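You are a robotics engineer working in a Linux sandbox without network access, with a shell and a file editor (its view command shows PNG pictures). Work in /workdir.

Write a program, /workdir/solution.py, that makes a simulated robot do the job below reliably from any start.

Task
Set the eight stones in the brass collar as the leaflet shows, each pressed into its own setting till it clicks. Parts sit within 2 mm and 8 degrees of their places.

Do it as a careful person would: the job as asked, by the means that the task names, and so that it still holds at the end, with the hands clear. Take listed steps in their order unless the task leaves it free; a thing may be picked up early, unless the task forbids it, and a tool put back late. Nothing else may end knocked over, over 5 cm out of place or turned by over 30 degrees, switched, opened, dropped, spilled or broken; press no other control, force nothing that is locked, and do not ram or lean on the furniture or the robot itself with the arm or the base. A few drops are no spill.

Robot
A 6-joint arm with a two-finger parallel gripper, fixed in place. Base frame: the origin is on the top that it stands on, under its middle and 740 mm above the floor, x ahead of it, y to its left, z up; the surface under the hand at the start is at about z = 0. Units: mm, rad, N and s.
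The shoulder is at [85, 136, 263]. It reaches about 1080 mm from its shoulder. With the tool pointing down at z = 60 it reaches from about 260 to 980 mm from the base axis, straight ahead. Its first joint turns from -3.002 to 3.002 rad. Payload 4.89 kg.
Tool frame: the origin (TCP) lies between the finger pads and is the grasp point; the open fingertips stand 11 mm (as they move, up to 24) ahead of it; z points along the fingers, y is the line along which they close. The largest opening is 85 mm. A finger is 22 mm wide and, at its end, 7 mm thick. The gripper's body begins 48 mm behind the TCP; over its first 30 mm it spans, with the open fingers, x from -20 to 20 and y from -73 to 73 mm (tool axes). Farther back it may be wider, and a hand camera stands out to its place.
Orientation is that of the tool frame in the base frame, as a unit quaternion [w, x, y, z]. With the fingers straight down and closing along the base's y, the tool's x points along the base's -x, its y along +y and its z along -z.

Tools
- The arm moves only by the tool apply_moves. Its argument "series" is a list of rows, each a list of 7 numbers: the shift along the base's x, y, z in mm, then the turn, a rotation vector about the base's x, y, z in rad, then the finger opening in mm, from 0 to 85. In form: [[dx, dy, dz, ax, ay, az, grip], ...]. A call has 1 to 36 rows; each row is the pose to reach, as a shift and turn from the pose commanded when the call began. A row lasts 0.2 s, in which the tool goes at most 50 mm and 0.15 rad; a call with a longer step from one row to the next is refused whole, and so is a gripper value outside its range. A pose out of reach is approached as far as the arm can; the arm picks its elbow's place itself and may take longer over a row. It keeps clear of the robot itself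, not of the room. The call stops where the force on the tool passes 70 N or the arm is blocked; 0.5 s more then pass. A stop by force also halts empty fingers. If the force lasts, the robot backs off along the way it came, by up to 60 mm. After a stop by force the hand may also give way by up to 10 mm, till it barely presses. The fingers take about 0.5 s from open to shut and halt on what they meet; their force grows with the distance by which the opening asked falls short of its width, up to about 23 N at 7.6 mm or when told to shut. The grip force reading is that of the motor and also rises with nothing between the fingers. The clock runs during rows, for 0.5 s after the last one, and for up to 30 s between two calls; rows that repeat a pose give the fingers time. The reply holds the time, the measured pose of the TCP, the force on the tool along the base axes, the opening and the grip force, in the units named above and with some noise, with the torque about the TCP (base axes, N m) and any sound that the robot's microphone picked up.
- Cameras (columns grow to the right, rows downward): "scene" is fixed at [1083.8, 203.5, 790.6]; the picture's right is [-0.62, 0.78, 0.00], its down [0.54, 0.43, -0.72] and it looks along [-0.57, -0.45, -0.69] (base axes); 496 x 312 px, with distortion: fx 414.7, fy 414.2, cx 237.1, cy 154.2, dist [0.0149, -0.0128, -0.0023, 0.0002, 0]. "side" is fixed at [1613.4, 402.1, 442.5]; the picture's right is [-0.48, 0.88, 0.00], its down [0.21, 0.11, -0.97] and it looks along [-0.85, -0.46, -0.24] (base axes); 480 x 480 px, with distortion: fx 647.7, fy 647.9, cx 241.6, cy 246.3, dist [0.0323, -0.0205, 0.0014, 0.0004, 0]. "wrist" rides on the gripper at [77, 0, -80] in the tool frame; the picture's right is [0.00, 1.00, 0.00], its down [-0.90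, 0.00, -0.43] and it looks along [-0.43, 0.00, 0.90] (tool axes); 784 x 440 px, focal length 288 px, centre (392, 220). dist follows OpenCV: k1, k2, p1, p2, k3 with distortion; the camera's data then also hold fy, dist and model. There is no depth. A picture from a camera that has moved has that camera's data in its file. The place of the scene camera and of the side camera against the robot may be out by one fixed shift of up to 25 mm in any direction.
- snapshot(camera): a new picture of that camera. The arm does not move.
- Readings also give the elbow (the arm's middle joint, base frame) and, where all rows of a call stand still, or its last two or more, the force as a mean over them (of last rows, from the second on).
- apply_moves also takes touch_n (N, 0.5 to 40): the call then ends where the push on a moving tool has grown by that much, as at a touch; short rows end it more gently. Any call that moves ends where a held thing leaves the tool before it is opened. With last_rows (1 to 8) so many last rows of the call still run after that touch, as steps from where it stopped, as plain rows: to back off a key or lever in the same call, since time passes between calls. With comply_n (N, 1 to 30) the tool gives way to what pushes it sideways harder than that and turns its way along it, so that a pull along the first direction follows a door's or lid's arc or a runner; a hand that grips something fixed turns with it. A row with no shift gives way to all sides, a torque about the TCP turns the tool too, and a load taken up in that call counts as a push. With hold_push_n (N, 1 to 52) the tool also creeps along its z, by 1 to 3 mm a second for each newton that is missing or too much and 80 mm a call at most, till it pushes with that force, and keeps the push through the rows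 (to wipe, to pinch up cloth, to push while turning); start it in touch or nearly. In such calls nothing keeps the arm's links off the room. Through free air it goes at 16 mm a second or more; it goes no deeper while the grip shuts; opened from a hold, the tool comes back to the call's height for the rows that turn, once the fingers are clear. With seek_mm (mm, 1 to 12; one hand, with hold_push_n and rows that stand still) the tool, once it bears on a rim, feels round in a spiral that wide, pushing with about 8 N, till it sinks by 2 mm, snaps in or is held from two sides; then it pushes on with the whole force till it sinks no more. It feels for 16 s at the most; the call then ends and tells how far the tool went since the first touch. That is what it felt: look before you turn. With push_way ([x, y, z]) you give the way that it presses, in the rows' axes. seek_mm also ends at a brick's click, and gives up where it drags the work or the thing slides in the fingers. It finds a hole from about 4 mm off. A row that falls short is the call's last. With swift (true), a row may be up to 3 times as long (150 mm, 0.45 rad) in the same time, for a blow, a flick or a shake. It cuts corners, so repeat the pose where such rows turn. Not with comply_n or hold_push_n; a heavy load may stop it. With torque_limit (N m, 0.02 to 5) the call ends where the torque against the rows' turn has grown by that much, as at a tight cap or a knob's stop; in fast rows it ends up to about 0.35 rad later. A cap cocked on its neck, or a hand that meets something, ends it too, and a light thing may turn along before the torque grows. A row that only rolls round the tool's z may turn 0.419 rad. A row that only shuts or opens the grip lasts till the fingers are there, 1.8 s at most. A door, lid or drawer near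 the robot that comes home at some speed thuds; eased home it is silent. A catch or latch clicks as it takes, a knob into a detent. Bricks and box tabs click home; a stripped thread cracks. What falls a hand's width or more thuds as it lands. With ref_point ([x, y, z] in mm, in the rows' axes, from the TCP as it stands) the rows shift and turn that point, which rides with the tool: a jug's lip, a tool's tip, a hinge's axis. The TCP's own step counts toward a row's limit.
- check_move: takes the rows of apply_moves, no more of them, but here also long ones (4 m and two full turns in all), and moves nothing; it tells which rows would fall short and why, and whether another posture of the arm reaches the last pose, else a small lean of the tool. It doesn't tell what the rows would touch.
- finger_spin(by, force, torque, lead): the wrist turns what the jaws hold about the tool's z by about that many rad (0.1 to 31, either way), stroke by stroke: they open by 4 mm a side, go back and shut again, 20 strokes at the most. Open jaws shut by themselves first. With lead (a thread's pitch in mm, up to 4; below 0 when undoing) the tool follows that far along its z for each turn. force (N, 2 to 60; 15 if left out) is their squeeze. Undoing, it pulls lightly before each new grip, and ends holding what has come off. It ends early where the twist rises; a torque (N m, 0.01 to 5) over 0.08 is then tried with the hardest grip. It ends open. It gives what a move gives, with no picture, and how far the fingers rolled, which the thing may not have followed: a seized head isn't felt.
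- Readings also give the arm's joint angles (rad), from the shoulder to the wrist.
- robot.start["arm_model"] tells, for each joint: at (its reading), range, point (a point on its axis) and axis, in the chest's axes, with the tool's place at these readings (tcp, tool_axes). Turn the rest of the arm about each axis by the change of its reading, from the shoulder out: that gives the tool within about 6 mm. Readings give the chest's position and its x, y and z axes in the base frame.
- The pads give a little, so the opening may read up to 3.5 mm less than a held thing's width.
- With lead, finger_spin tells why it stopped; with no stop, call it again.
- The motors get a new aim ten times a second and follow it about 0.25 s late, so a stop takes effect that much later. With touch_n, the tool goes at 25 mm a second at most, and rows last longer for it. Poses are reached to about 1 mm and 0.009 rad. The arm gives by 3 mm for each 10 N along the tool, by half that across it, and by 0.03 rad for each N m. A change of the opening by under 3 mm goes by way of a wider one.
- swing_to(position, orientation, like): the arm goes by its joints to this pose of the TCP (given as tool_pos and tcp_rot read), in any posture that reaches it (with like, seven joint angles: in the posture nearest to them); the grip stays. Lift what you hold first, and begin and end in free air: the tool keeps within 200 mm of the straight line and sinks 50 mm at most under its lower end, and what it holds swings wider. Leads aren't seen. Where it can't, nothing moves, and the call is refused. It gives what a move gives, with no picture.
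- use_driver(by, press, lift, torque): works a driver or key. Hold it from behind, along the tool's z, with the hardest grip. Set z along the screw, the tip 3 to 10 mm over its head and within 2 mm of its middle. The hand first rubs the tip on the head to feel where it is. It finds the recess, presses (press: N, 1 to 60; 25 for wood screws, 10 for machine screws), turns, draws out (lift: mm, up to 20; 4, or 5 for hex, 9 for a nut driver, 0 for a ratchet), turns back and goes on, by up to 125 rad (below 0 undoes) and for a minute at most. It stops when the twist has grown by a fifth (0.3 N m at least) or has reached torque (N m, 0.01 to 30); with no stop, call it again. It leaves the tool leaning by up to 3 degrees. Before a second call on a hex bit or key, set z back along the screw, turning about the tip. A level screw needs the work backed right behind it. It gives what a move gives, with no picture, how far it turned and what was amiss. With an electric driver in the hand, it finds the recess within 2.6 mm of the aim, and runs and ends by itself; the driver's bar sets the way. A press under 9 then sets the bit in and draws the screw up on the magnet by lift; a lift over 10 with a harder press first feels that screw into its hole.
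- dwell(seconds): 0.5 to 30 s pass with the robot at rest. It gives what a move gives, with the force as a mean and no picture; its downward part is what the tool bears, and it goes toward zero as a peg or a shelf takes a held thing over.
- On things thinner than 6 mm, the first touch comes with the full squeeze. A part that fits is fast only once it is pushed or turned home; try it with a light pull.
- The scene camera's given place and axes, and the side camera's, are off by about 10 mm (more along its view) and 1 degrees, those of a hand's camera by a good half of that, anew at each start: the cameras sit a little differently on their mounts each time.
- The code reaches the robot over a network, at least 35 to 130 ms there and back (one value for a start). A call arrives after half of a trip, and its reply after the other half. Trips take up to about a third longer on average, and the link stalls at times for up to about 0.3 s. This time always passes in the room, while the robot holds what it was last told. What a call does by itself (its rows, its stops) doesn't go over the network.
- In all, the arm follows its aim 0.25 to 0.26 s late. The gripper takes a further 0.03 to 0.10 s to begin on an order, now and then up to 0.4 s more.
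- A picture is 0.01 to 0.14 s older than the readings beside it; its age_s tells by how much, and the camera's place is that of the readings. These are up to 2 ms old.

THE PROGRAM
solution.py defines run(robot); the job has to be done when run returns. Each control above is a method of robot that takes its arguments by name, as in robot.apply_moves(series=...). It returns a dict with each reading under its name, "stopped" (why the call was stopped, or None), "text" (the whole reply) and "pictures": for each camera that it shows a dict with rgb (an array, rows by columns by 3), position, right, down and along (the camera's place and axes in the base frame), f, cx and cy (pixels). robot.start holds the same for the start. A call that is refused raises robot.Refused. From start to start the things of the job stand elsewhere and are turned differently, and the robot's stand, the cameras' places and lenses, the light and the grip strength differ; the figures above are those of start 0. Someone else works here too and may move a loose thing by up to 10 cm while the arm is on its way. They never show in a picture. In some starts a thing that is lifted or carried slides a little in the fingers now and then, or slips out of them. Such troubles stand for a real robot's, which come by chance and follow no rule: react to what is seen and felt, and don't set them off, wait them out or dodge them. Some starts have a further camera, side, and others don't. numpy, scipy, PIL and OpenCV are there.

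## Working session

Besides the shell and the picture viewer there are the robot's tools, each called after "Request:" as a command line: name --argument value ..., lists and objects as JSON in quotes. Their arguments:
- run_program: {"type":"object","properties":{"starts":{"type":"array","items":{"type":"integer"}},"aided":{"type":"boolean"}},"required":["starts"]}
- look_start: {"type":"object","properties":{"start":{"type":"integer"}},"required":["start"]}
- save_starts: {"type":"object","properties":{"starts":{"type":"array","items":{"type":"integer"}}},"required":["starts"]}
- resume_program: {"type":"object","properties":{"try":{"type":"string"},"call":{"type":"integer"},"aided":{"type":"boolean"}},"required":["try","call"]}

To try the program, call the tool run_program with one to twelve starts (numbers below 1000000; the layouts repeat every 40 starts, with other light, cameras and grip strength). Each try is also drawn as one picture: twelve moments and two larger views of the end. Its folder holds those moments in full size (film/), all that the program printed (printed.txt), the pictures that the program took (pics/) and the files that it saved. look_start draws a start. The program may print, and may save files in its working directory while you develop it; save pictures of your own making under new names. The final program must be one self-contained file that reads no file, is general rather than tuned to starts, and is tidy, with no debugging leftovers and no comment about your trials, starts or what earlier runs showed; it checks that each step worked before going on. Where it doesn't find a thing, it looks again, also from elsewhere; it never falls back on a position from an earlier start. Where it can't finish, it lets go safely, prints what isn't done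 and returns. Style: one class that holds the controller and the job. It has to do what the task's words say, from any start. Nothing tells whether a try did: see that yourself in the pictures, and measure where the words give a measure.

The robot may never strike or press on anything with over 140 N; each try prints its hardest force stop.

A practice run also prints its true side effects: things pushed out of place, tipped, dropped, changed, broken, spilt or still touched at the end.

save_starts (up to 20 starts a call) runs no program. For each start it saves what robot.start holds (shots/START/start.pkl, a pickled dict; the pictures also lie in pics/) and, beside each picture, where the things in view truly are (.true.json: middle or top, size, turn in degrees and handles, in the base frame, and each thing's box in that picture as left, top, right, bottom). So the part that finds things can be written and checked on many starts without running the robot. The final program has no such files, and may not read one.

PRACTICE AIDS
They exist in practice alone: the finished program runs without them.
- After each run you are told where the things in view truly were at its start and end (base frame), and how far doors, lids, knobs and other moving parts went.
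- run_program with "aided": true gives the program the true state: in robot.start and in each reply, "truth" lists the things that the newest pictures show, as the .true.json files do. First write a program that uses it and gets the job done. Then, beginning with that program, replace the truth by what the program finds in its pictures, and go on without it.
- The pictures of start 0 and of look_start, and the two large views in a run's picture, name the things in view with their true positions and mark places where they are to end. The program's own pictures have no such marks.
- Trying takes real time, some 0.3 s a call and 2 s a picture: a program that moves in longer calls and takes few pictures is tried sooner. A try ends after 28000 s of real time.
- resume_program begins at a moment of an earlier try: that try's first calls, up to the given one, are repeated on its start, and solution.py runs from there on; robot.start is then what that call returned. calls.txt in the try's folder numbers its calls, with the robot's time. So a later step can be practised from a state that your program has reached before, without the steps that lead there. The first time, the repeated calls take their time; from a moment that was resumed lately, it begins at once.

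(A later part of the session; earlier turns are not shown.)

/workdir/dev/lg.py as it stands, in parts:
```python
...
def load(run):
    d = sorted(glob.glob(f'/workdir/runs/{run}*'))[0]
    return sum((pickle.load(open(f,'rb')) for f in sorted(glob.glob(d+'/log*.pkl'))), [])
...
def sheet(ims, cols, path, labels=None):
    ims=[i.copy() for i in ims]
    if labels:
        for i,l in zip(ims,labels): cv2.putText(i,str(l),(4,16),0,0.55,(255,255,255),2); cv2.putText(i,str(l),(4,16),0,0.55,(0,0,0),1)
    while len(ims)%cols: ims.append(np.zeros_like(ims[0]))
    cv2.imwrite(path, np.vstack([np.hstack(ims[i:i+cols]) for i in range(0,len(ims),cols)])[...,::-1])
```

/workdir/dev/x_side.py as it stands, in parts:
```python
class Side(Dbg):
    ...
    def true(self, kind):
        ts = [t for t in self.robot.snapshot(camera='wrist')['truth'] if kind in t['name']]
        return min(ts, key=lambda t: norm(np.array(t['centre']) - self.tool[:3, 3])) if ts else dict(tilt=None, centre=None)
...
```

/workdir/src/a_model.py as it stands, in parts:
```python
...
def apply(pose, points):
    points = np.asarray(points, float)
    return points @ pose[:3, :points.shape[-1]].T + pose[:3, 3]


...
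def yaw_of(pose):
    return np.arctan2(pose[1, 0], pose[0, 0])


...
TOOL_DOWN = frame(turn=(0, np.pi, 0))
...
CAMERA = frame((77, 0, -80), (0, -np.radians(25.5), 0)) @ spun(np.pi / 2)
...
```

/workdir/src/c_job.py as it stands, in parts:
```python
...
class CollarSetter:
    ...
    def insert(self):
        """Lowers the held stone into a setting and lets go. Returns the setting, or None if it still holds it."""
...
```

```bash
cd /workdir && cat src/b_vision.py; cat src/build.sh; cat dev/sm.sh dev/tr.sh
```

```text
# ---------------------------------------------------------------------------------- pictures

# Tints as lines in the plane of (log red / green, log blue / green), in a light that gives the table WOOD.
WOOD, TINT_STEP = np.array([0.17, -0.38]), 0.01
STONE_TINTS = {
    "turquoise": [(-0.65, -0.03), (-1.2, -0.03)],
    "amber": [(0.45, -0.68), (0.52, -1.1), (0.6, -2)],
    "coral": [(0.85, -0.12), (1.4, -0.3)],
    "lapis": [(-0.13, 0.52), (-0.4, 0.85)],
    "jade": [(-0.38, -0.45), (-0.7, -0.7)],
}
OTHER_TINTS = {
    "grey and wood": [(-0.25, 0.12), (0, 0), (0.15, -0.38), (0.25, -0.55)],
    "brass": [(0.12, -0.6), (0.24, -1), (0.33, -2)],
    "dark wood": [(0.1, -0.08), (0.38, -0.28), (0.5, -0.42)],
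}
VIEW_SLIP = 0.6                         # pixels by which a view may disagree with the others
FREE_STONE = (4, 4, 4, 0.2, 0.2, 0.5)   # shifts and turns by which a guess at a stone's pose may be out


def cue_tables():
    """For each kind of stone, by how much a tint is nearer to its own than to any other."""
    far = {}
    for name, line in {**STONE_TINTS, **OTHER_TINTS}.items():
        corners = np.rint((np.array(line) + 2) / TINT_STEP).astype(np.int32)
        plane = cv2.polylines(np.ones(grid(2, TINT_STEP).shape[:2], np.uint8), [corners], False, 0)
        far[name] = cv2.distanceTransform(plane, cv2.DIST_L2, cv2.DIST_MASK_PRECISE) * TINT_STEP
    return {kind: np.min([far[other] for other in far if other != kind], 0) - far[kind] for kind in STONES}


CUES = cue_tables()


def make_view(picture, mount=None, opening=None):
    """A pinhole view. With a mount, the error of the hand camera's given pose, it is a view from the hand."""
    rgb = np.ascontiguousarray(picture["rgb"])
    lens = np.array([[picture["f"], 0, picture["cx"]], [0, picture.get("fy", picture["f"]), picture["cy"]], [0, 0, 1]])
    if np.any(picture.get("dist", 0)):
        rgb = cv2.undistort(rgb, lens, np.array(picture["dist"], float))
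    axes = np.array([picture["right"], picture["down"], picture["along"]], float).T
    given = frame(picture["position"], Rotation.from_matrix(axes).as_rotvec())
    rgb = rgb.astype(np.float32)
    logs = np.log(cv2.GaussianBlur(rgb, (0, 0), 0.7) + 8)
    tint, light = logs[..., ::2] - logs[..., 1:2], np.log(rgb[..., 0] + rgb[..., 1] + 30)
    wood = (np.abs(tint - WOOD) < (0.25, 0.2)).all(2) & (light > np.median(light))
    if wood.mean() > 0.05:
        tint += WOOD - np.median(tint[wood], axis=0)
    view = SimpleNamespace(rgb=rgb, lens=lens, given=given, camera=given, tool=None, tint=tint, light=light,
                           cues={}, hand=np.zeros(light.shape, bool))
    if mount is not None:
        view.tool, view.camera = given @ inv(CAMERA), given @ mount
        view.hand = cover(view, [apply(view.tool, part) for part in finger_hulls(opening)], 2)
    return view


def project(view, points, camera=None):
    seen = apply(inv(view.camera if camera is None else camera), points)
    return seen[..., :2] / np.maximum(seen[..., 2:], 1) * np.diag(view.lens)[:2] + view.lens[:2, 2]


def onto_plane(view, pixel, z):
    ray = view.camera[:3, :3] @ inv(view.lens) @ np.r_[pixel, 1]
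    return view.camera[:3, 3] + ray * (z - view.camera[2, 3]) / min(ray[2], -1e-3)


def cover(view, solids, grow=0):
    """The pixels that these convex solids hide."""
    mask = np.zeros(view.rgb.shape[:2], np.uint8)
    for solid in solids:
        pixels = np.rint(project(view, solid).clip(-2e4, 2e4)).astype(np.int32)
        cv2.fillConvexPoly(mask, cv2.convexHull(pixels), 1)
    return cv2.dilate(mask, disc(grow)) > 0


def sample(image, pixels, kind=cv2.INTER_LINEAR):
    pixels = pixels.astype(np.float32)
    return cv2.remap(image, pixels[..., 0], pixels[..., 1], kind, borderMode=cv2.BORDER_REPLICATE)


def in_sight(hidden, pixels):
    index = np.rint(pixels).astype(int)
    inner = index.clip(3, np.array(hidden.shape[::-1]) - 4)
    return (index == inner).all(-1) & ~hidden[inner[..., 1], inner[..., 0]]


def tidy_mask(mask, gaps, specks):
    mask = cv2.morphologyEx(mask.astype(np.uint8), cv2.MORPH_CLOSE, disc(gaps))
    return cv2.morphologyEx(mask, cv2.MORPH_OPEN, disc(specks)) > 0


def colour_cue(view, kind):
    """Above zero where a pixel's tint is nearer to that of this kind than to any other, or it glares amid such."""
    if kind not in view.cues:
        cue = sample(CUES[kind], (view.tint + 2) / TINT_STEP)
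        mask = tidy_mask(cue > 0.03, 0, 1).astype(np.uint8)
        for contour in cv2.findContours(mask, cv2.RETR_EXTERNAL, cv2.CHAIN_APPROX_SIMPLE)[0]:
            cv2.fillConvexPoly(mask, cv2.convexHull(contour), 1)
        view.cues[kind] = np.where(mask & (view.rgb.min(2) > 130), np.maximum(cue, 0.2), cue)
    return view.cues[kind]


def rim_mask(view):
    """Pixels that have the dark reddish brown of a tray's rim, which no shadow has."""
    redness = (view.tint - WOOD) @ (1, 0.6)
    return tidy_mask((redness > 0.11) & (view.light < np.percentile(view.light, 80) - 0.3), 2, 2)


def stone_mask(view):
    return tidy_mask(np.max([colour_cue(view, kind) for kind in STONES], 0) > 0.03, 3, 4)


def carve(views, masks, hidden, points):
    """Which points lie within the mask in every view that shows them, and are shown by one at least."""
    seen = free = False
    for view, mask, hides in zip(views, masks, hidden):
        pixels = project(view, points)
        seen, free = seen | in_sight(hides, pixels), free | in_sight(hides | mask, pixels)
    return seen & ~free


def find_edges(view, pixels, normals, cue, reach):
    """Along each normal, where the cue falls most steeply, refined on the picture itself, and how steeply."""
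    offsets = np.arange(-reach - 2, reach + 2.1, 0.25)
    lines = pixels[:, None] + normals[:, None] * offsets[:, None]

    def peak(score):
        best = score[:, 1:-1].argmax(1) + 1
        a, b, c = (score[np.arange(len(best)), best + k] for k in (-1, 0, 1))
        return offsets[best] + 0.25 * np.clip(0.5 * (a - c) / np.minimum(a - 2 * b + c, -1e-9), -1, 1), b

    fall = -4 * ndimage.gaussian_filter1d(sample(cue, lines, cv2.INTER_CUBIC), 3, axis=1, order=1)
    rough, strength = peak(fall * (np.abs(offsets) <= reach))
    linear = sample(view.rgb, lines, cv2.INTER_CUBIC).clip(0) ** 1.8
    change = norm(ndimage.gaussian_filter1d(linear, 2, axis=1, order=1), axis=2)
    near = offsets - rough[:, None]
    fine, _ = peak(change * np.exp(-near ** 2 / 8) * (np.abs(near) < 2))
    return pixels + normals * fine[:, None], strength * (np.abs(rough) < reach - 0.2)


def misfit(view, points, edges, normals, camera=None):
    return ((project(view, points, camera) - edges) * normals).sum(1)


def silhouette(view, solid):
    """Weights on the solid's corners that give points along its outline in a view, and outward normals."""
    pixels = project(view, solid)
    ring = cv2.convexHull(pixels.astype(np.float32), returnPoints=False)[:, 0]
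    ring = np.r_[ring, ring[0]]
    sides = np.diff(pixels[ring], axis=0)
    length = np.r_[0, np.cumsum(norm(sides, axis=1))]
    side, part = np.divmod(np.interp(np.linspace(0, length[-1], 90, endpoint=False), length, range(len(ring))), 1)
    side, corners = side.astype(int), np.eye(len(solid))
    weights = corners[ring[side]] * (1 - part[:, None]) + corners[ring[side + 1]] * part[:, None]
    return weights, unit(sides[side])[:, ::-1] * (1, -1)


def fit_stone(kind, views, pose, sigma, reaches=(5, 2.5, 2), axes=np.eye(4)):
    """Fits a stone to its outlines; sigma bounds its shift and turn along the given axes.

    Returns its pose and, for the worst view, the share of its visible outline that lies on an edge.
    """
    solid = STONES[kind].solid
    pivot = axes.copy()
    pivot[:3, 3] = apply(pose, (0, 0, STONE_HEIGHT / 2))
    local = inv(pivot) @ pose

    def placed(x):
        return pivot @ frame(x[:3], x[3:6]) @ local

    def residuals(x):
        pose = placed(x)
        return [misfit(view, apply(pose, points), edges + slip, normals)
                for (view, points, edges, normals), slip in zip(found, x[6:].reshape(-1, 2))]

    x, sigma = np.zeros(6 + 2 * len(views)), np.r_[sigma, [VIEW_SLIP] * 2 * len(views)]
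    for reach in reaches:
        found, visible = [], []
        for view, slip in zip(views, x[6:].reshape(-1, 2)):
            weights, normals = silhouette(view, apply(placed(x), solid))
            points = weights @ solid
            pixels = project(view, apply(placed(x), points)) - slip
            edges, strength = find_edges(view, pixels, normals, colour_cue(view, kind), reach)
            free = in_sight(view.hand, pixels)
            use = free & (strength > 0.03)
            found.append((view, points[use], edges[use], normals[use]))
            visible.append(max(free.sum(), 25))
        x = robust_fit(lambda x: np.concatenate(residuals(x)), x, sigma)
    return placed(x), min((np.abs(r) < 0.7).sum() / count for r, count in zip(residuals(x), visible))


def refit_stone(kind, views, pose, floors):
    """Refines a stone's pose and its quality. Unless a tilt fits clearly better it lies flat, on a floor near by."""
    pose, quality = fit_stone(kind, views, pose, (3, 3, 4, 0.15, 0.15, 0.2), (6, 3, 2))
    if tilt_of(pose) < 0.3:
        x, y, z = apply(pose, (0, 0, GIRDLE_Z)) - (0, 0, GIRDLE_Z)
        floor = floors[np.abs(floors - z).argmin()]
        z, play = (floor, 0.02) if abs(floor - z) < 2.5 else (z, 3)
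        flat, flat_quality = fit_stone(kind, views, level(x, y, z, yaw_of(pose)), (3, 3, play, 1e-3, 1e-3, 0.2), (3, 2))
        if tilt_of(pose) < 0.08 or flat_quality > quality - 0.12:
            return flat, max(flat_quality, quality)
    return pose, quality


def stone_poses(kind, views, place):
    """Fits a stone that the first of two views shows toward this place: upright and, in doubt, also tumbled."""
    eye = views[0].camera[:3, 3]
    ray = eye + np.outer((np.arange(-2, 52) - eye[2]) / (place[2] - eye[2]), place - eye)
    blob = cv2.GaussianBlur((colour_cue(views[1], kind) > 0).astype(np.float32), (0, 0), 10)
    middle = sample(blob, project(views[1], ray[7:-7])[None]).argmax() + 7
    poses = []
    for rests, rises in ((STONES[kind].upright, (0, 7, -7)), (STONES[kind].tumbled, (0,))):
        fits = [fit_stone(kind, views, frame(ray[middle + rise]) @ rest, FREE_STONE, (7, 4, 2))
                for rise, rest in product(rises, rests)]
        pose, quality = max(fits, key=lambda fit: fit[1])
        poses.append(pose)
        if quality > 0.75:
            break
    return poses


def underside_edge(kind, view, pose):
    """By how much the light falls, within two pixels, from the flat underside of a face-down stone to its side."""
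    rim, side = (project(view, apply(pose @ frame((0, 0, z)), STONES[kind].outline)) for z in (0.3, 5))
    normals = unit(np.roll(rim, -1, 0) - np.roll(rim, 1, 0))[:, ::-1] * (1, -1)
    normals *= np.sign(((rim - rim.mean(0)) * normals).sum(1))[:, None]
    near = (normals * unit(side - rim)).sum(1) > 0.6
    if not near.any():
        return 0.0
    light = sample(view.light, rim[near, None] + normals[near, None] * np.arange(-3.5, 4.1, 0.5)[:, None])
    return np.median(light[:, :-4] - light[:, 4:], 0).max()


def likeliest_pose(kind, views, poses, floors):
    """Face down, a stone has much the same outlines as face up, but they lie higher and a dome's edge is sharper."""
    def likelihood(guess):
        guess, _ = fit_stone(kind, views, guess, FREE_STONE, (4, 3, 2))
        quality = np.mean([fit_stone(kind, [view], guess, [0.02] * 6, (2,))[1] for view in views])
        afloat, tilt = np.abs(underside(kind, guess) - 0.3 - floors).min(), tilt_of(guess)
        doubt = 0.08 * (0.4 < tilt < 2.7) + np.clip(0.1 * (afloat - 1), 0, 0.25)
        if tilt > 2.7 and STONES[kind].domed:
            doubt += np.clip(0.36 - np.mean([underside_edge(kind, view, guess) for view in views[1:]]), -0.15, 0.15)
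        return quality - doubt, guess

    fits = [likelihood(pose @ turn) for pose in poses for turn in (np.eye(4), TURNED_OVER)]
    return max(fits, key=lambda fit: fit[0])[1]


def on_tray(view, solid):
    """Whether the floor round a solid has a tray's grey rather than the table's wood."""
    ring = cover(view, [solid], 10) & ~cover(view, [solid], 3) & ~view.hand & ~rim_mask(view)
    return (view.tint[ring, 1] > WOOD[1] / 2).sum() > ring.sum() / 2


def collar_edges(view, collar, reach, hidden):
    """Points of the collar's outline, where they are seen, and the outline's normals there."""
    pixels = project(view, apply(collar, OUTLINE))
    along = project(view, apply(collar, OUTLINE + 0.1 * OUTLINE_NORMALS[:, ::-1] * (-1, 1))) - pixels
    normals = unit(along)[:, ::-1] * (-1, 1)
    edges, strength = find_edges(view, pixels, normals, view.light, reach)
    use = in_sight(hidden, pixels) & (strength > 0.08)
    return OUTLINE[use], edges[use], normals[use]


def match_board(view, centre, span, yaws, step):
    """The likeliest pose of the board within a square of the table, and its score from 0 to 1."""
    def detail(image):
        return cv2.GaussianBlur(image, (0, 0), 0.8) - cv2.GaussianBlur(image, (0, 0), 30 / step)

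    spots = grid(span + 150, step) + centre
    pixels = project(view, apply(frame((0, 0, SEAT_Z)), spots))
    seen = in_sight(view.hand, pixels)
    top = sample(np.dstack([view.light, -2.5 * view.tint[..., 1]]), pixels)
    top[~seen] = np.median(top[seen], axis=0) if seen.any() else 0
    top = detail(top)
    square = grid(150, step)
    half = len(square) // 2
    usable = cv2.blur(seen.astype(np.float32), (half, half))[half:, half:] > 0.6
    best = 0.0, np.eye(4)
    for yaw in yaws:
        template = np.ascontiguousarray(look_up(BOARD, BOARD_STEP, apply(spun(-yaw), square))[..., 1:])
        score = cv2.matchTemplate(top, detail(template), cv2.TM_CCOEFF_NORMED)
        score *= usable[:len(score), :len(score)]
        row, column = np.unravel_index(score.argmax(), score.shape)
        if score[row, column] > best[0]:
            best = score[row, column], level(*(spots[row, column] - square[0, 0]), 0, yaw)
    return best


def leaflet_card(half=LEAFLET_HALF):
    """Corners of the leaflet's card; its frame lies in the middle of its foot and it faces +y."""
    return np.array([(x, -z * np.tan(LEAFLET_LEAN), z) for x in (-half, half) for z in (0, LEAFLET_HEIGHT)])


def match_leaflet(views, board):
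    """The pose at which the card's foot and sides best part white paper from wood, and that contrast."""
    slope = np.array([0, -np.tan(LEAFLET_LEAN), 1])
    foot = np.outer(np.linspace(-195, 195, 20), (1, 0, 0))
    sides = np.array([(x, 0, 0) + z * slope for x in (-LEAFLET_HALF, LEAFLET_HALF) for z in (12, 25, 40, 60, 80)])
    inward = np.sign(sides[:, :1]) * (-8, 0, 0)
    pairs = np.array([np.vstack([foot + 9 * slope, sides + inward]), np.vstack([foot + (0, 8, 0), sides - inward])])
    papers = [cv2.GaussianBlur(np.exp(-(norm(view.tint - (0.04, -0.1), axis=2) / 0.2) ** 2)
                               * (view.light > np.percentile(view.light, 60) - 0.45), (0, 0), 1) for view in views]
    shifts = np.array(list(product(np.arange(-200, 201, 8.0), np.arange(-330, -109, 4.0), [0])))
    best = 0.0, None
    for yaw in np.radians(np.arange(-24, 25, 1.5)):
        points = apply(board, apply(spun(yaw), pairs)[:, None] + shifts[:, None])
        total, count = 0, 0
        for view, paper in zip(views, papers):
            pixels = project(view, points)
            seen = in_sight(view.hand, pixels).all(0)
            total = total + seen * (sample(paper, pixels[0]) - sample(paper, pixels[1]))
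            count = count + seen
        score = (total / np.maximum(count, 1)).mean(1)
        if score.max() > best[0]:
            best = score.max(), board @ level(*shifts[score.argmax()], yaw)
    return best


def colour_patches(view, kind, hidden):
    """Patches that have the tint and about the size of such a stone, as (place, trust)."""
    cue = colour_cue(view, kind)
    mask = cv2.morphologyEx(((cue > 0) & ~hidden).astype(np.uint8), cv2.MORPH_OPEN, np.ones((2, 2), np.uint8))
    mask = cv2.morphologyEx(mask, cv2.MORPH_CLOSE, disc(2))
    count, labels, stats, centres = cv2.connectedComponentsWithStats(mask)
    patches = []
    for k in np.flatnonzero(stats[1:count, cv2.CC_STAT_AREA] >= 12) + 1:
        place = onto_plane(view, centres[k], STONE_HEIGHT / 2 + 1)
        shape = cover(view, [STONES[kind].solid + place - (0, 0, STONE_HEIGHT / 2)])
        patch = labels == k
        overlap = (patch & shape).sum() / (patch | shape).sum()
        if overlap > 0.25:
            patches.append((place, min(cue[patch].mean(), 0.2) * 5 * overlap))
    return patches


#!/bin/sh
cd /workdir/src
if [ "$1" = final ]; then cat a_model.py b_vision.py c_job.py > ../solution.py; else cat a_model.py b_vision.py c_job.py d_debug.py $1 > ../solution.py; fi
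python -m py_compile ../solution.py && rm -rf ../__pycache__
#!/bin/sh
# summary of a run
grep -v "settle\|steer\|   grip \|look #\|grasps \|CHECK" $1/detail.txt | cut -c1-${2:-150}
#!/bin/sh
# only the unusual lines of some runs
for d in /workdir/runs/$1*; do echo "#### $(basename $d) checks $(grep -c CHECK $d/detail.txt) picks $(grep -c PICK $d/detail.txt) asides $(grep -c ASIDE $d/detail.txt) $(grep 'mount' $d/detail.txt | cut -c1-3) $(grep '^leaflet' $d/detail.txt | grep -o '\] [0-9.]* \[')"
grep "Trouble\|WRONG\|NUDGE\|-> False$\|SHORT\|HOLD [a-z]* False\|pick failed\|heard [^Ns]\|passed its limit\|something\|Not set\|cramped True\|left the\|slip" $d/detail.txt | cut -c1-${2:-170} | head -${3:-25}; done
```

```bash
cd /workdir && ls runs/032_start327 | head -20; sh dev/sm.sh runs/032_start327 190 | sed -n '/jade/,$p' | tail -90
```

```text
calls.txt
detail.txt
film
film.png
log00.pkl
log01.pkl
pics
printed.txt
solution.py
== t=281.0 jade clicks 6
      MEASURE jade tilt 4 q 0.83 0.1s
      WAY [4.] [tilt 4 z 6.4 q [0.69 0.83]] [tilt 176 z 3.3 q []]
      refit jade n=2 [270.9 -162.2 5.7 yaw -7.5 tilt 0.0] q 0.73 (free z 6.5 tilt 4 q 0.81) | err [-0.1 -0.2  1.2] tilt 0
      refit jade n=3 [270.2 -162.0 4.0 yaw -12.5 tilt 0.0] q 0.52 (free z 5.6 tilt 4 q 0.78) | err [-0.8 -0.  -0.5] tilt 0
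   t=292.6 PICK cost 16.4 ready False cramped False lean 41 tilt 0
   t=297.0 heard None stop stopped in row 4: the force on the tool changed by as much a z 33.8 F [-0.3, -0.3, 0.4] op 26.1
      pick failed: op 26.1 width 17.6 off [-0.11 -0.45  2.57]
Trouble: the fingers met something beside the jade stone
== t=298.4 jade clicks 6
      MEASURE jade tilt 1 q 0.86 0.1s
      WAY [4.] [tilt 1 z 7.4 q [0.74 0.9 ]] [tilt 179 z 4.4 q []]
      WAY [4.] [tilt 2 z 4.8 q [0.78 0.74 0.79]] [tilt 178 z 2.5 q [0.77]]
      refit jade n=2 [270.1 -161.4 7.4 yaw -18.5 tilt 0.0] q 0.84 (free z 6.9 tilt 1 q 0.83) | err [-0.9  0.6  2.9] tilt 0
      refit jade n=3 [270.2 -161.2 7.7 yaw -21.3 tilt 0.0] q 0.86 (free z 7.7 tilt 0 q 0.84) | err [-0.8  0.8  3.2] tilt 0
   t=316.0 PICK cost 12.9 ready False cramped False lean 9 tilt 0
   t=323.5 heard None stop stopped in row 3: the held thing left the tool; the commande z 41.0 F [0.9, -0.1, 0.0] op 10.7
      pick failed: op 10.7 width 17.6 off [-0.15 -1.55  4.99]
Trouble: stopped in row 3: the held thing left the tool
== t=324.7 jade clicks 6
      MEASURE jade tilt 1 q 0.86 0.1s
      WAY [4.] [tilt 1 z 7.3 q [0.89 0.87]] [tilt 178 z 4.1 q []]
      WAY [4.] [tilt 2 z 4.8 q [0.93 0.74 0.89]] [tilt 178 z 2.8 q [0.84]]
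      refit jade n=2 [267.5 -160.5 7.2 yaw -16.3 tilt 0.0] q 0.84 (free z 7.3 tilt 1 q 0.86) | err [-0.5  0.5  2.7] tilt 0
      refit jade n=3 [267.4 -161.5 4.0 yaw -13.4 tilt 0.0] q 0.68 (free z 5.0 tilt 1 q 0.72) | err [-0.6 -0.5 -0.5] tilt 0
      refit jade n=4 [267.5 -161.5 4.0 yaw -23.9 tilt 0.0] q 0.21 (free z 5.1 tilt 3 q 0.68) | err [-0.5 -0.5 -0.5] tilt 0
   t=345.6 NUDGE
== t=360.7 jade clicks 6
      MEASURE jade tilt 1 q 0.54 tilt 68 q 0.56 0.6s
      WAY [4.] [tilt 1 z 4.6 q [0.72 0.6 ]] [tilt 178 z 1.7 q [0.62 0.57]] [tilt 66 z -0.4 q [0.57 0.56]]
      WAY [4.] [tilt 4 z 4.1 q [0.76 0.57 0.89]] [tilt 177 z 1.7 q [0.6  0.77 0.5 ]] [tilt 64 z -0.7 q [0.51 0.51 0.61]] [tilt 120 z -0.3 q []]
      refit jade n=2 [284.1 -145.1 4.0 yaw 7.8 tilt 0.0] q 0.54 (free z 4.6 tilt 3 q 0.53) | err [-0.9 -0.1 -0.5] tilt 0
      refit jade n=3 [284.1 -145.2 4.0 yaw 0.5 tilt 0.0] q 0.44 (free z 4.5 tilt 1 q 0.54) | err [-0.9 -0.2 -0.5] tilt 0
   t=374.9 PICK cost 24.7 ready False cramped False lean 9 tilt 0
      pick failed: op 13.7 width 17.6 off [1.13 0.03 2.66]
Trouble: the grip on the jade stone failed
   t=385.3 heard None stop stopped in row 3: the held thing left the tool; the commande z 48.1 F [0.5, 0.5, 0.4] op 9.2
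Trouble while getting the hand free: stopped in row 3: the held thing left the tool
== t=386.3 jade clicks 6
      MEASURE jade tilt 2 q 0.81 0.1s
      WAY [4.] [tilt 2 z 5.8 q [0.87 0.82]] [tilt 177 z 3.3 q []]
      refit jade n=2 [283.1 -144.6 4.0 yaw 13.2 tilt 0.0] q 0.66 (free z 6.1 tilt 1 q 0.77) | err [-0.9  0.4 -0.5] tilt 0
      refit jade n=3 [283.2 -144.5 4.0 yaw 16.9 tilt 0.0] q 0.70 (free z 4.9 tilt 1 q 0.69) | err [-0.8  0.5 -0.5] tilt 0
   t=396.3 PICK cost 25.1 ready False cramped False lean 26 tilt 0
   t=403.9 held [11.54  0.   30.23] op 18.0 width 17.6
   t=403.9 ASIDE
   t=410.3 heard None stop stopped in row 6: the force on the tool changed by as much a z 51.2 F [-0.7, -1.0, 0.9] op 18.0
      aside lean 25
== t=412.8 jade clicks 6
      MEASURE jade tilt 1 q 0.94 0.1s
      WAY [19.2] [tilt 0 z 20.4 q [0.93 0.97]] [tilt 179 z 17.2 q []]
      refit jade n=2 [361.8 -344.7 19.2 yaw 0.1 tilt 0.0] q 0.94 (free z 20.4 tilt 1 q 0.94) | err [-1.2  0.3 -0.3] tilt 0
      refit jade n=3 [361.9 -344.7 19.2 yaw 2.7 tilt 0.0] q 0.89 (free z 20.4 tilt 2 q 0.94) | err [-1.1  0.3 -0.3] tilt 0
   t=420.4 PICK cost 0.1 ready True cramped False lean 0 tilt 0
   t=427.4 held [-0.27  0.   28.45] op 18.0 width 17.6
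      HOLD jade True moved [-0.13  0.05 -0.  ] turn 0.0 q 0.56
      collar [387.4 -318.8 16.9 yaw -45.0 tilt 0.0] moved [[0.4, -0.3], [0.4, -0.3], [0.4, -0.3]]
   t=437.9 heard snap stop  z 45.3 F [0.2, -0.8, -1.7] op 18.0
== t=440.4 jade clicks 7
      MEASURE jade tilt 2 q 0.90 0.1s
      WAY [0.] [tilt 2 z 0.4 q [1.   0.88]] [tilt 177 z -2.8 q []]
      refit jade n=2 [493.0 -414.0 0.0 yaw -3.1 tilt 0.0] q 0.88 (free z 0.4 tilt 2 q 0.89) | err [-1.  -0.  -0.5] tilt 0
      refit jade n=3 [492.9 -414.1 0.0 yaw 1.1 tilt 0.0] q 0.90 (free z 0.4 tilt 2 q 0.90) | err [-1.1 -0.1 -0.5] tilt 0
   t=448.7 PICK cost 0.1 ready True cramped False lean 0 tilt 0
   t=457.6 held [-0.2   0.   28.18] op 18.2 width 17.6
      HOLD jade True moved [0.17 0.17 0.  ] turn -0.0 q 0.56
      collar [387.7 -318.6 16.9 yaw -45.1 tilt 0.0] moved [[0.4, 0.1], [0.2, 0.1], [0.4, 0.3]]
   t=469.7 heard snap stop  z 45.0 F [0.0, 0.4, -0.2] op 18.2
All eight stones are set.
END t 476.4 clicks 8 looks 65
```

```bash
cd /workdir && ls runs/029_start24 runs/032_start304 | head -60; cat shots/24/pics/*scene*.true.json | python -c "
import json,sys
d=json.load(sys.stdin)
for t in (d if isinstance(d,list) else d.get('things',d)): print(t)
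" | cut -c1-200 | head -40
```

```text
runs/029_start24:
calls.txt
detail.txt
film
film.png
log00.pkl
pics
printed.txt
solution.py

runs/032_start304:
calls.txt
detail.txt
film
film.png
log00.pkl
pics
printed.txt
solution.py
{'name': 'oval turquoise stone', 'centre': [771.0, 158.0, 7.0], 'size': [30.0, 40.0, 13.0], 'yaw': 98.0, 'tilt': 0, 'foot_top_z': [0.0, 13.0], 'box': [177, 88, 192, 101]}
{'name': 'teardrop amber stone', 'centre': [453.0, -31.0, 7.0], 'size': [22.0, 28.0, 13.0], 'yaw': 33.0, 'tilt': 0, 'foot_top_z': [0.0, 13.0], 'box': [318, 105, 328, 116]}
{'name': 'six-sided coral stone', 'centre': [447.0, -160.0, 7.0], 'size': [28.0, 24.0, 13.0], 'yaw': 175.0, 'tilt': 0, 'foot_top_z': [0.0, 13.0], 'box': [348, 70, 358, 80]}
{'name': 'six-sided coral stone', 'centre': [563.0, 329.0, 7.0], 'size': [28.0, 24.0, 13.0], 'yaw': 62.0, 'tilt': 0, 'foot_top_z': [0.0, 13.0], 'box': [199, 188, 210, 198]}
{'name': 'square lapis stone', 'centre': [827.0, 381.0, 7.0], 'size': [25.0, 25.0, 13.0], 'yaw': 83.0, 'tilt': 0, 'foot_top_z': [0.0, 13.0], 'box': [108, 142, 117, 150]}
{'name': 'square lapis stone', 'centre': [325.0, 189.0, 7.0], 'size': [25.0, 25.0, 13.0], 'yaw': 135.0, 'tilt': 0, 'foot_top_z': [0.0, 13.0], 'box': [308, 201, 319, 212]}
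{'name': 'round jade stone', 'centre': [781.0, 432.0, 7.0], 'size': [18.0, 18.0, 13.0], 'yaw': -41.0, 'tilt': 0, 'foot_top_z': [0.0, 13.0], 'box': [109, 168, 117, 176]}
{'name': 'round jade stone', 'centre': [505.0, -80.0, 7.0], 'size': [18.0, 18.0, 13.0], 'yaw': -60.0, 'tilt': 0, 'foot_top_z': [0.0, 13.0], 'box': [314, 81, 322, 89]}
```

```bash
cd /workdir && for f in shots/24/pics/*.true.json; do echo $f; python - $f <<'E'
import json,sys
d=json.load(open(sys.argv[1]))
print(type(d), d.keys() if isinstance(d,dict) else '')
if isinstance(d,dict):
    for k,v in d.items():
        if isinstance(v,list):
            for t in v:
                if 'stone' not in t['name'] or 'tray' in t['name']: print(k,str(t)[:200])
else:
    for t in d:
        if 'stone' not in t['name'] or 'tray' in t['name']: print(str(t)[:200])
E
done; grep -i leaflet runs/029_start24/detail.txt runs/032_start304/detail.txt | head; cat runs/029_start24/printed.txt | head -30; cat src/d_debug.py
```

```text
shots/24/pics/000_scene.true.json
<class 'dict'> dict_keys(['time_s', 'things'])
shots/24/pics/000_side.true.json
<class 'dict'> dict_keys(['time_s', 'things'])
shots/24/pics/000_wrist.true.json
<class 'dict'> dict_keys(['time_s', 'things'])
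runs/029_start24/detail.txt:leaflet [654.8 -30.8 0.3 yaw 44.9 tilt 0.0] 215.0 [-8.0 -182.0 0.0 yaw 0.0 tilt 0.0] [('lapis', [824.0, 377.0], 0.27), ('jade', [783.0, 431.0], 0.66), ('turquoise', [768.0, 162.0], 0.3), ('amber', [454.0, -30.0], 0.48), ('coral', [449.0, -159.0], 0.51), ('coral', [565.0, 328.0], 0.71), ('lapis', [327.0, 188.0], 0.65), ('jade', [507.0, -81.0], 0.64)]
runs/032_start304/detail.txt:leaflet [654.9 -30.0 0.5 yaw 45.0 tilt 0.0] 215.0 [-8.0 -182.0 0.0 yaw 0.0 tilt 0.0] [('lapis', [827.0, 381.0], 0.68), ('jade', [783.0, 431.0], 0.64), ('turquoise', [772.0, 157.0], 0.64), ('amber', [454.0, -28.0], 0.54), ('coral', [448.0, -157.0], 0.42), ('coral', [564.0, 328.0], 0.67), ('lapis', [327.0, 188.0], 0.65), ('jade', [507.0, -81.0], 0.6)]
All eight stones are set.
END t 366.3 clicks 8 looks 47


# ---- development only
import time, pickle, functools, traceback
np.set_printoptions(suppress=True, linewidth=220, precision=2)
LOG = []
def P(T): return f"[{T[0,3]:.1f} {T[1,3]:.1f} {T[2,3]:.1f} yaw {np.degrees(yaw_of(T)):.1f} tilt {np.degrees(tilt_of(T)):.1f}]"
_fit, _refit, _measure, _way, FITS, TRUTH = fit_stone, refit_stone, stone_poses, likeliest_pose, [], [None]
def true_of(kind, pose):
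    c = apply(pose, (0, 0, 6.5)); ts = [t for t in TRUTH[0] or [] if kind in t['name']]
    if not ts: return ''
    t = min(ts, key=lambda t: norm(np.array(t['centre']) - c))
    return f"| err {(c - t['centre']).round(1)} tilt {t['tilt']}" + (' WRONG' if abs(t['tilt'] - np.degrees(tilt_of(pose))) > 25 else '')
def fit_stone(kind, views, pose, sigma, *a, **k):
    r = _fit(kind, views, pose, sigma, *a, **k); FITS.append(r); return r
def refit_stone(kind, views, pose, floors):
    n = len(FITS); r = _refit(kind, views, pose, floors); LOG[-1]['fit'] = (kind, r[0])
    print(f"      refit {kind} n={len(views)} {P(r[0])} q {FITS[-1][1]:.2f} (free z {underside(kind, FITS[n][0]):.1f} tilt {np.degrees(tilt_of(FITS[n][0])):.0f} q {FITS[n][1]:.2f}) {true_of(kind, r[0])}"); return r
def stone_poses(kind, views, place):
    FITS.clear(); t0 = time.process_time(); r = _measure(kind, views, place)
    print(f"      MEASURE {kind}", *[f"tilt {np.degrees(tilt_of(p)):.0f} q {[q for f, q in FITS if f is p][0]:.2f}" for p in r], f"{time.process_time()-t0:.1f}s"); return r
def likeliest_pose(kind, views, poses, floors):
    FITS.clear(); r = _way(kind, views, poses, floors); k = len(views) + 2; LOG[-1]['way'] = (kind, poses, floors)
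    print("      WAY", floors, *[f"[tilt {np.degrees(tilt_of(f[0][0])):.0f} z {underside(kind, f[0][0]):.1f} q {np.array([q for _, q in f[1:-1]])}]" for f in (FITS[i:i+k] for i in range(0, len(FITS), k))]); return r
class Dbg(CollarSetter):
    t = 0; n = 0; truth = None
    def listen(self, reply):
        self.t = reply.get('t', self.t); self.truth = TRUTH[0] = reply.get('truth', self.truth)
        if reply.get('heard') or reply.get('stopped'): print(f"   t={self.t} heard {reply.get('heard')} stop {(reply.get('stopped') or '')[:60]} z {reply['tool_pos'][2]} F {reply['force']} op {reply['opening']}")
        if 'out of reach' in reply['text']: print('   SHORT', reply['text'][:400].replace(chr(10), ' '), P(self.aim))
        return super().listen(reply)
    def look(self):
        v = super().look(); self.n += 1
        LOG.append(dict(t=self.t, rgb=cv2.imencode('.png', v.rgb.astype(np.uint8))[1], given=v.given, lens=v.lens, opening=self.opening, mount=self.mount, collar=self.collar, board=self.board, leaflet=self.leaflet, caller=traceback.extract_stack()[-2].name + '/' + traceback.extract_stack()[-3].name,
                        held=self.held and (self.held.kind, self.held.pose.copy()), done=[s.done for s in self.settings], truth=self.truth, bias=self.bias))
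        print(f"    look #{self.n-1} t={self.t} {LOG[-1]['caller']} tool {self.tool[:3,3]}")
        return v
    def steer(self, goal, *a):
        super().steer(goal, *a); print(f"        steer off {(self.tool-goal)[:3,3]} aim {(self.aim-goal)[:3,3]} F {self.force}")
    def calibrate(self, v):
        r = super().calibrate(v); print(len(r), 'mount', self.mount[:3,3], turn_between(np.eye(4), self.mount)*1000, 'collar', P(self.collar)); return r
    def find_leaflet_and_stones(self, v):
        super().find_leaflet_and_stones(v); print('leaflet', P(self.leaflet), self.leaflet_half, P(inv(self.board)@self.leaflet), [(s.kind, s.place[:2].round().tolist(), round(float(s.trust),2)) for s in self.spots])
    def track_collar(self, v, *a):
        old = self.collar; super().track_collar(v, *a); print(f"      collar {P(self.collar)} moved", [ (apply(self.collar,p)-apply(old,p))[:2].round(1).tolist() for p in ((0,70),(70,-5),(-70,-5))])
    def grasps(self, stone):
        t0 = time.process_time(); r = super().grasps(stone)
        if r: g = min(r, key=lambda g: g.cost); print(f"      grasps {len(r)} best cost {g.cost:.1f} ready {g.ready} open {g.opening-g.grip.width:.1f} lean {np.degrees(np.pi-tilt_of(g.tool)):.0f} {time.process_time()-t0:.1f}s")
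        return r
    def ground(self, centre, stone=None):
        g = super().ground(centre, stone)
        if stone: LOG[-1]['ground'] = (g.centre, g.maps[0.5].astype(np.float16), stone.kind, stone.pose)
        return g
    def pick(self, stone, g):
        print(f"   t={self.t} PICK cost {g.cost:.1f} ready {g.ready} cramped {g.cramped} lean {np.degrees(np.pi-tilt_of(g.tool)):.0f} tilt {np.degrees(tilt_of(stone.pose)):.0f}")
        try: super().pick(stone, g)
        except RuntimeError: print(f"      pick failed: op {self.opening} width {g.grip.width:.1f} off {(self.tool-g.tool)[:3,3]}"); raise
        print(f"   t={self.t} held {self.held.pose[:3,3]} op {self.opening} width {self.held.width:.1f}")
    def settle(self, goal, *a):
        before = (self.tool-goal)[:3,3]; n = self.calls; super().settle(goal, *a)
        print(f"        settle {before} -> {(self.tool-goal)[:3,3]} aim {(self.aim-goal)[:3,3]} in {self.calls-n} bias {self.bias}")
    calls = 0
    def follow(self, *a, **k):
        self.calls += 1; return super().follow(*a, **k)
    def set_grip(self, o):
        super().set_grip(o); print(f"        grip {o:.1f} -> {self.opening} z {self.tool[2,3]:.1f} F {self.force}")
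    def check_hold(self, v):
        old = self.held.pose; r = super().check_hold(v); print(f"      HOLD {self.held.kind} {r} moved {(self.held.pose-old)[:3,3]} turn {np.degrees(turn_between(old, self.held.pose)[2]):.1f} q {FITS[-1][1]:.2f}"); return r
    def press(self, s):
        super().press(s); print(f"   t={self.t} PRESS {s.kind} -> {s.done}")
    def nudge(self, s):
        print(f"   t={self.t} NUDGE"); super().nudge(s)
    def put_aside(self):
        print(f"   t={self.t} ASIDE"); super().put_aside(); print(f"      aside lean {np.degrees(np.pi-tilt_of(self.tool)):.0f}")
    def attempt(self, step, *a):
        def watched(*a):
            try: step(*a)
            except (RuntimeError, self.robot.Refused): raise
            except Exception: print('Trouble BUG', traceback.format_exc()); raise
        return super().attempt(watched, *a)
    def set_stone(self, kind):
        print(f"== t={self.t} {kind} clicks {self.clicks}"); super().set_stone(kind)
class Quiet:
    """keeps the tool's reply short: the details go to a file"""
    def __init__(self): self.f = open('detail.txt', 'w')
    def __call__(self, *a):
        text = ' '.join(str(x) for x in a); self.f.write(text + chr(10)); self.f.flush()
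        if text.startswith(('END', 'All eight', 'Not set')): _print(text[:110])
_print, CLASS = print, [Dbg]
def run(robot):
    global print
    print = Quiet()
    cm = robot.check_move
    def check_move(**k):
        r = cm(**k)
        if 'fall short' in r['text']: print('        CHECK', r['text'][:230].replace(chr(10), ' '))
        return r
    try: robot.check_move = check_move
    except Exception as e: print('no hook', e)
    d = CLASS[0](robot)
    try: d.run()
    finally:
        print('END t', d.t, 'clicks', d.clicks, 'looks', d.n)
        for k in range(0, len(LOG), 60): pickle.dump(LOG[k:k+60], open(f'log{k//60:02}.pkl', 'wb'))
```

```bash
cd /workdir && python - <<'E'
import json,glob
for f in sorted(glob.glob('shots/24/pics/*.true.json')):
    d=json.load(open(f))
    print(f)
    for t in d['things']:
        if 'stone' not in t['name'] or 'tray' in t['name']: print('  ',str(t)[:200])
E
cat dev/lg.py
python - <<'E'
import pickle
for r in ('029_start24','032_start304'):
    L=pickle.load(open(f'/workdir/runs/{r}/log00.pkl','rb'))
    print(r)
    last=None
    for i,e in enumerate(L):
        for t in e['truth'] or []:
            if 'leaflet' in t['name']:
                s=(t.get('centre'),t.get('yaw'))
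                if s!=last: print(i,e['t'],e['caller'],s)
                last=s
E
```

```text
shots/24/pics/000_scene.true.json
shots/24/pics/000_side.true.json
shots/24/pics/000_wrist.true.json
"""helpers to view logged looks"""
import pickle, sys, glob, numpy as np, cv2
exec(open('/workdir/src/a_model.py').read()+open('/workdir/src/b_vision.py').read()+open('/workdir/src/c_job.py').read())
def load(run):
    d = sorted(glob.glob(f'/workdir/runs/{run}*'))[0]
    return sum((pickle.load(open(f,'rb')) for f in sorted(glob.glob(d+'/log*.pkl'))), [])
def view_of(e):
    g = e['given']
    pic = dict(rgb=e['rgb'] if e['rgb'].ndim==3 else cv2.imdecode(e['rgb'],1), f=e['lens'][0,0], cx=e['lens'][0,2], cy=e['lens'][1,2], position=g[:3,3], right=g[:3,0], down=g[:3,1], along=g[:3,2])
    return make_view(pic, e['mount'], e['opening'])
def crop(v, point, half=60, z=4, marks=()):
    c = project(v, np.array(point,float)[None])[0]
    M = np.array([[z,0,half*z-z*c[0]],[0,z,half*z-z*c[1]]])
    im = cv2.warpAffine(v.rgb.astype(np.uint8), M, (2*half*z,2*half*z), flags=cv2.INTER_CUBIC)
    for pts,col in marks:
        for p in pts:
            q = (p-c)*z+half*z
            cv2.circle(im,(int(round(q[0])),int(round(q[1]))),1,col,-1)
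    return im
def outline_px(v, kind, pose):
    w,_ = silhouette(v, apply(pose, STONES[kind].solid))
    return project(v, apply(pose, w@STONES[kind].solid))
def sheet(ims, cols, path, labels=None):
    ims=[i.copy() for i in ims]
    if labels:
        for i,l in zip(ims,labels): cv2.putText(i,str(l),(4,16),0,0.55,(255,255,255),2); cv2.putText(i,str(l),(4,16),0,0.55,(0,0,0),1)
    while len(ims)%cols: ims.append(np.zeros_like(ims[0]))
    cv2.imwrite(path, np.vstack([np.hstack(ims[i:i+cols]) for i in range(0,len(ims),cols)])[...,::-1])
029_start24
0 8.3 look_at/find_board ([720.0, -94.0, 133.0], -135.0)
11 44.4 look_at/look_aslant ([723.0, -96.0, 133.0], -136.0)
032_start304
0 5.8 look_at/find_board ([720.0, -93.0, 133.0], -135.0)
```

```bash
cd /workdir && sed -n 1,40p runs/029_start24/detail.txt | cut -c1-170; python - <<'E'
import sys; sys.path.insert(0,'dev')
from lg import *
np.set_printoptions(suppress=True, precision=1, linewidth=200)
L=load('029_start24')
for i,e in enumerate(L[:14]):
    print(i,e['t'],e['caller'],[ (t['centre'],t['yaw']) for t in e['truth'] if 'leaflet' in t['name']])
lf=L[12]['leaflet']
for i in (9,10,11,12):
    tool=L[i]['given']@inv(CAMERA)
    print(i, apply(inv(lf),tool[:3,3]), np.degrees(yaw_of(tool@TOOL_DOWN)), tool[:3,2])
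sheet([cv2.imdecode(L[i]['rgb'],1) for i in (9,10,11,12)],2,'dev/o.png',[9,10,11,12])
E
grep -n "" runs/029_start24/calls.txt | sed -n 40,75p | cut -c1-200
```

```text
    look #0 t=8.3 look_at/find_board tool [558.07  81.   252.71]
    look #1 t=12.7 look_at/calibrate tool [667.06 250.28 291.72]
    look #2 t=16.2 look_at/calibrate tool [407.31  -9.55 292.01]
    look #3 t=18.9 look_at/calibrate tool [467.85  56.67 100.75]
    look #4 t=21.3 look_at/calibrate tool [580.63 169.29  98.34]
    look #5 t=23.8 look_at/calibrate tool [552.54  83.91  95.9 ]
    look #6 t=26.4 look_at/calibrate tool [465.88 171.97  72.44]
    look #7 t=30.5 look_at/calibrate tool [528.31 157.99  69.43]
    look #8 t=34.6 look_at/calibrate tool [538.51 207.51  98.21]
    look #9 t=37.0 look_at/calibrate tool [425.48  93.77  98.77]
10 mount [ -2.19   0.42 -11.24] [-2.81  3.   -2.06] collar [531.9 103.7 16.7 yaw 44.9 tilt 0.0]
leaflet [654.8 -30.8 0.3 yaw 44.9 tilt 0.0] 215.0 [-8.0 -182.0 0.0 yaw 0.0 tilt 0.0] [('lapis', [824.0, 377.0], 0.27), ('jade', [783.0, 431.0], 0.66), ('turquoise', [768.
== t=37.0 turquoise clicks 0
    look #10 t=42.0 look_at/inspect tool [725.96 202.1   80.19]
    look #11 t=44.4 look_at/look_aslant tool [812.52 142.56  52.27]
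      MEASURE turquoise tilt 1 q 0.98 0.3s
      WAY [0.] [tilt 1 z 0.2 q [0.99 0.98]] [tilt 178 z -3.6 q []]
      refit turquoise n=2 [770.4 157.0 0.0 yaw 98.3 tilt 0.0] q 0.98 (free z 0.2 tilt 1 q 0.98) | err [-0.6 -1.  -0.5] tilt 0
      grasps 171 best cost 1.4 ready True open 8.0 lean 0 0.3s
    look #12 t=53.5 approach/set_stone tool [771.47 157.84  50.81]
      refit turquoise n=3 [770.6 157.1 0.0 yaw 98.3 tilt 0.0] q 0.98 (free z 0.2 tilt 1 q 0.98) | err [-0.4 -0.9 -0.5] tilt 0
      grasps 171 best cost 0.0 ready True open 8.0 lean 0 0.3s
   t=53.5 PICK cost 0.0 ready True cramped False lean 0 tilt 0
        grip 26.1 -> 30.0 z 28.2 F [-0.1   0.12  0.34]
        grip 18.0 -> 30.0 z 28.2 F [0.25 0.03 0.54]
   t=61.7 held [-0.04 -0.   28.21] op 30.0 width 29.6
    look #13 t=68.1 insert/set_stone tool [498.64 136.18  55.67]
      HOLD turquoise True moved [-0.19  0.09 -0.  ] turn 1.4 q 0.89
      collar [531.8 103.8 16.7 yaw 44.9 tilt 0.0] moved [[-0.1, 0.1], [-0.1, 0.1], [-0.1, 0.1]]
        steer off [0.42 0.24 5.09] aim [-0.21 -0.07  5.5 ] F [-0.4  0.5 -0.1]
        steer off [0.22 0.24 3.79] aim [-0.42 -0.19  4.5 ] F [-0.9  0.5 -0.4]
        steer off [0.22 0.24 2.59] aim [-0.53 -0.3   3.5 ] F [-0.7  0.   0.2]
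        steer off [-0.38 -0.16  1.99] aim [-0.64 -0.42  2.5 ] F [ 0.4  0.2 -0.3]
        steer off [-0.18  0.14  0.69] aim [-0.64 -0.42  1.5 ] F [-0.3 -0.6 -0.3]
        steer off [-0.08  0.14  0.29] aim [-0.64 -0.42  0.5 ] F [0.  1.  0.7]
   t=74.7 heard snap stop  z 44.4 F [-0.1, -0.8, -0.8] op 30.0
        steer off [ 0.02 -0.46 -0.51] aim [-0.64 -0.42 -0.5 ] F [-0.1 -0.8 -0.8]
        grip 39.6 -> 39.6 z 44.4 F [-0.04 -0.07 -0.15]
== t=77.3 amber clicks 1
    look #14 t=80.3 look_at/inspect tool [411.88   8.8   79.21]
0 8.3 look_at/find_board [([720.0, -94.0, 133.0], -135.0)]
1 12.7 look_at/calibrate [([720.0, -94.0, 133.0], -135.0)]
2 16.2 look_at/calibrate [([720.0, -94.0, 133.0], -135.0)]
3 18.9 look_at/calibrate [([720.0, -94.0, 133.0], -135.0)]
4 21.3 look_at/calibrate [([720.0, -94.0, 133.0], -135.0)]
5 23.8 look_at/calibrate [([720.0, -94.0, 133.0], -135.0)]
6 26.4 look_at/calibrate [([720.0, -94.0, 133.0], -135.0)]
7 30.5 look_at/calibrate [([720.0, -94.0, 133.0], -135.0)]
8 34.6 look_at/calibrate [([720.0, -94.0, 133.0], -135.0)]
9 37.0 look_at/calibrate [([720.0, -94.0, 133.0], -135.0)]
10 42.0 look_at/inspect [([720.0, -94.0, 133.0], -135.0)]
11 44.4 look_at/look_aslant [([723.0, -96.0, 133.0], -136.0)]
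12 53.5 approach/set_stone [([723.0, -96.0, 133.0], -136.0)]
13 68.1 insert/set_stone [([723.0, -96.0, 133.0], -136.0)]
9 [-74.3 250.1  98.5] 135.2853549811597 [-0.  0. -1.]
10 [214.9 114.5  79.9] 135.29492452343982 [ 0. -0. -1.]
11 [234.1  11.2  52. ] 164.7961566878362 [-0. -0. -1.]
12 [215.8  51.   50.6] 8.626336676923454 [-0. -0. -1.]
40:40 37.1 s snapshot
41:41 39.0 s check_move
42:42 41.2 s apply_moves
43:43 42.0 s apply_moves
44:44 42.0 s snapshot
45:45 42.3 s check_move
46:46 43.6 s apply_moves
47:47 44.4 s apply_moves
48:48 44.5 s snapshot
49:49 45.4 s check_move
50:50 46.8 s apply_moves
51:51 51.7 s apply_moves
52:52 52.7 s apply_moves
53:53 53.5 s apply_moves
54:54 53.5 s snapshot
55:55 54.0 s check_move
56:56 55.2 s apply_moves
57:57 56.6 s apply_moves
58:58 57.4 s apply_moves
59:59 58.8 s apply_moves
60:60 60.5 s apply_moves
61:61 61.7 s apply_moves
62:62 61.8 s check_move
63:63 62.6 s apply_moves
64:64 66.6 s apply_moves
65:65 67.3 s apply_moves
66:66 68.1 s apply_moves
67:67 68.2 s snapshot
68:68 69.0 s apply_moves
69:69 69.8 s apply_moves
70:70 70.6 s apply_moves
71:71 71.4 s apply_moves
72:72 72.1 s apply_moves
73:73 72.9 s apply_moves
74:74 73.7 s apply_moves
75:75 74.7 s apply_moves
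```

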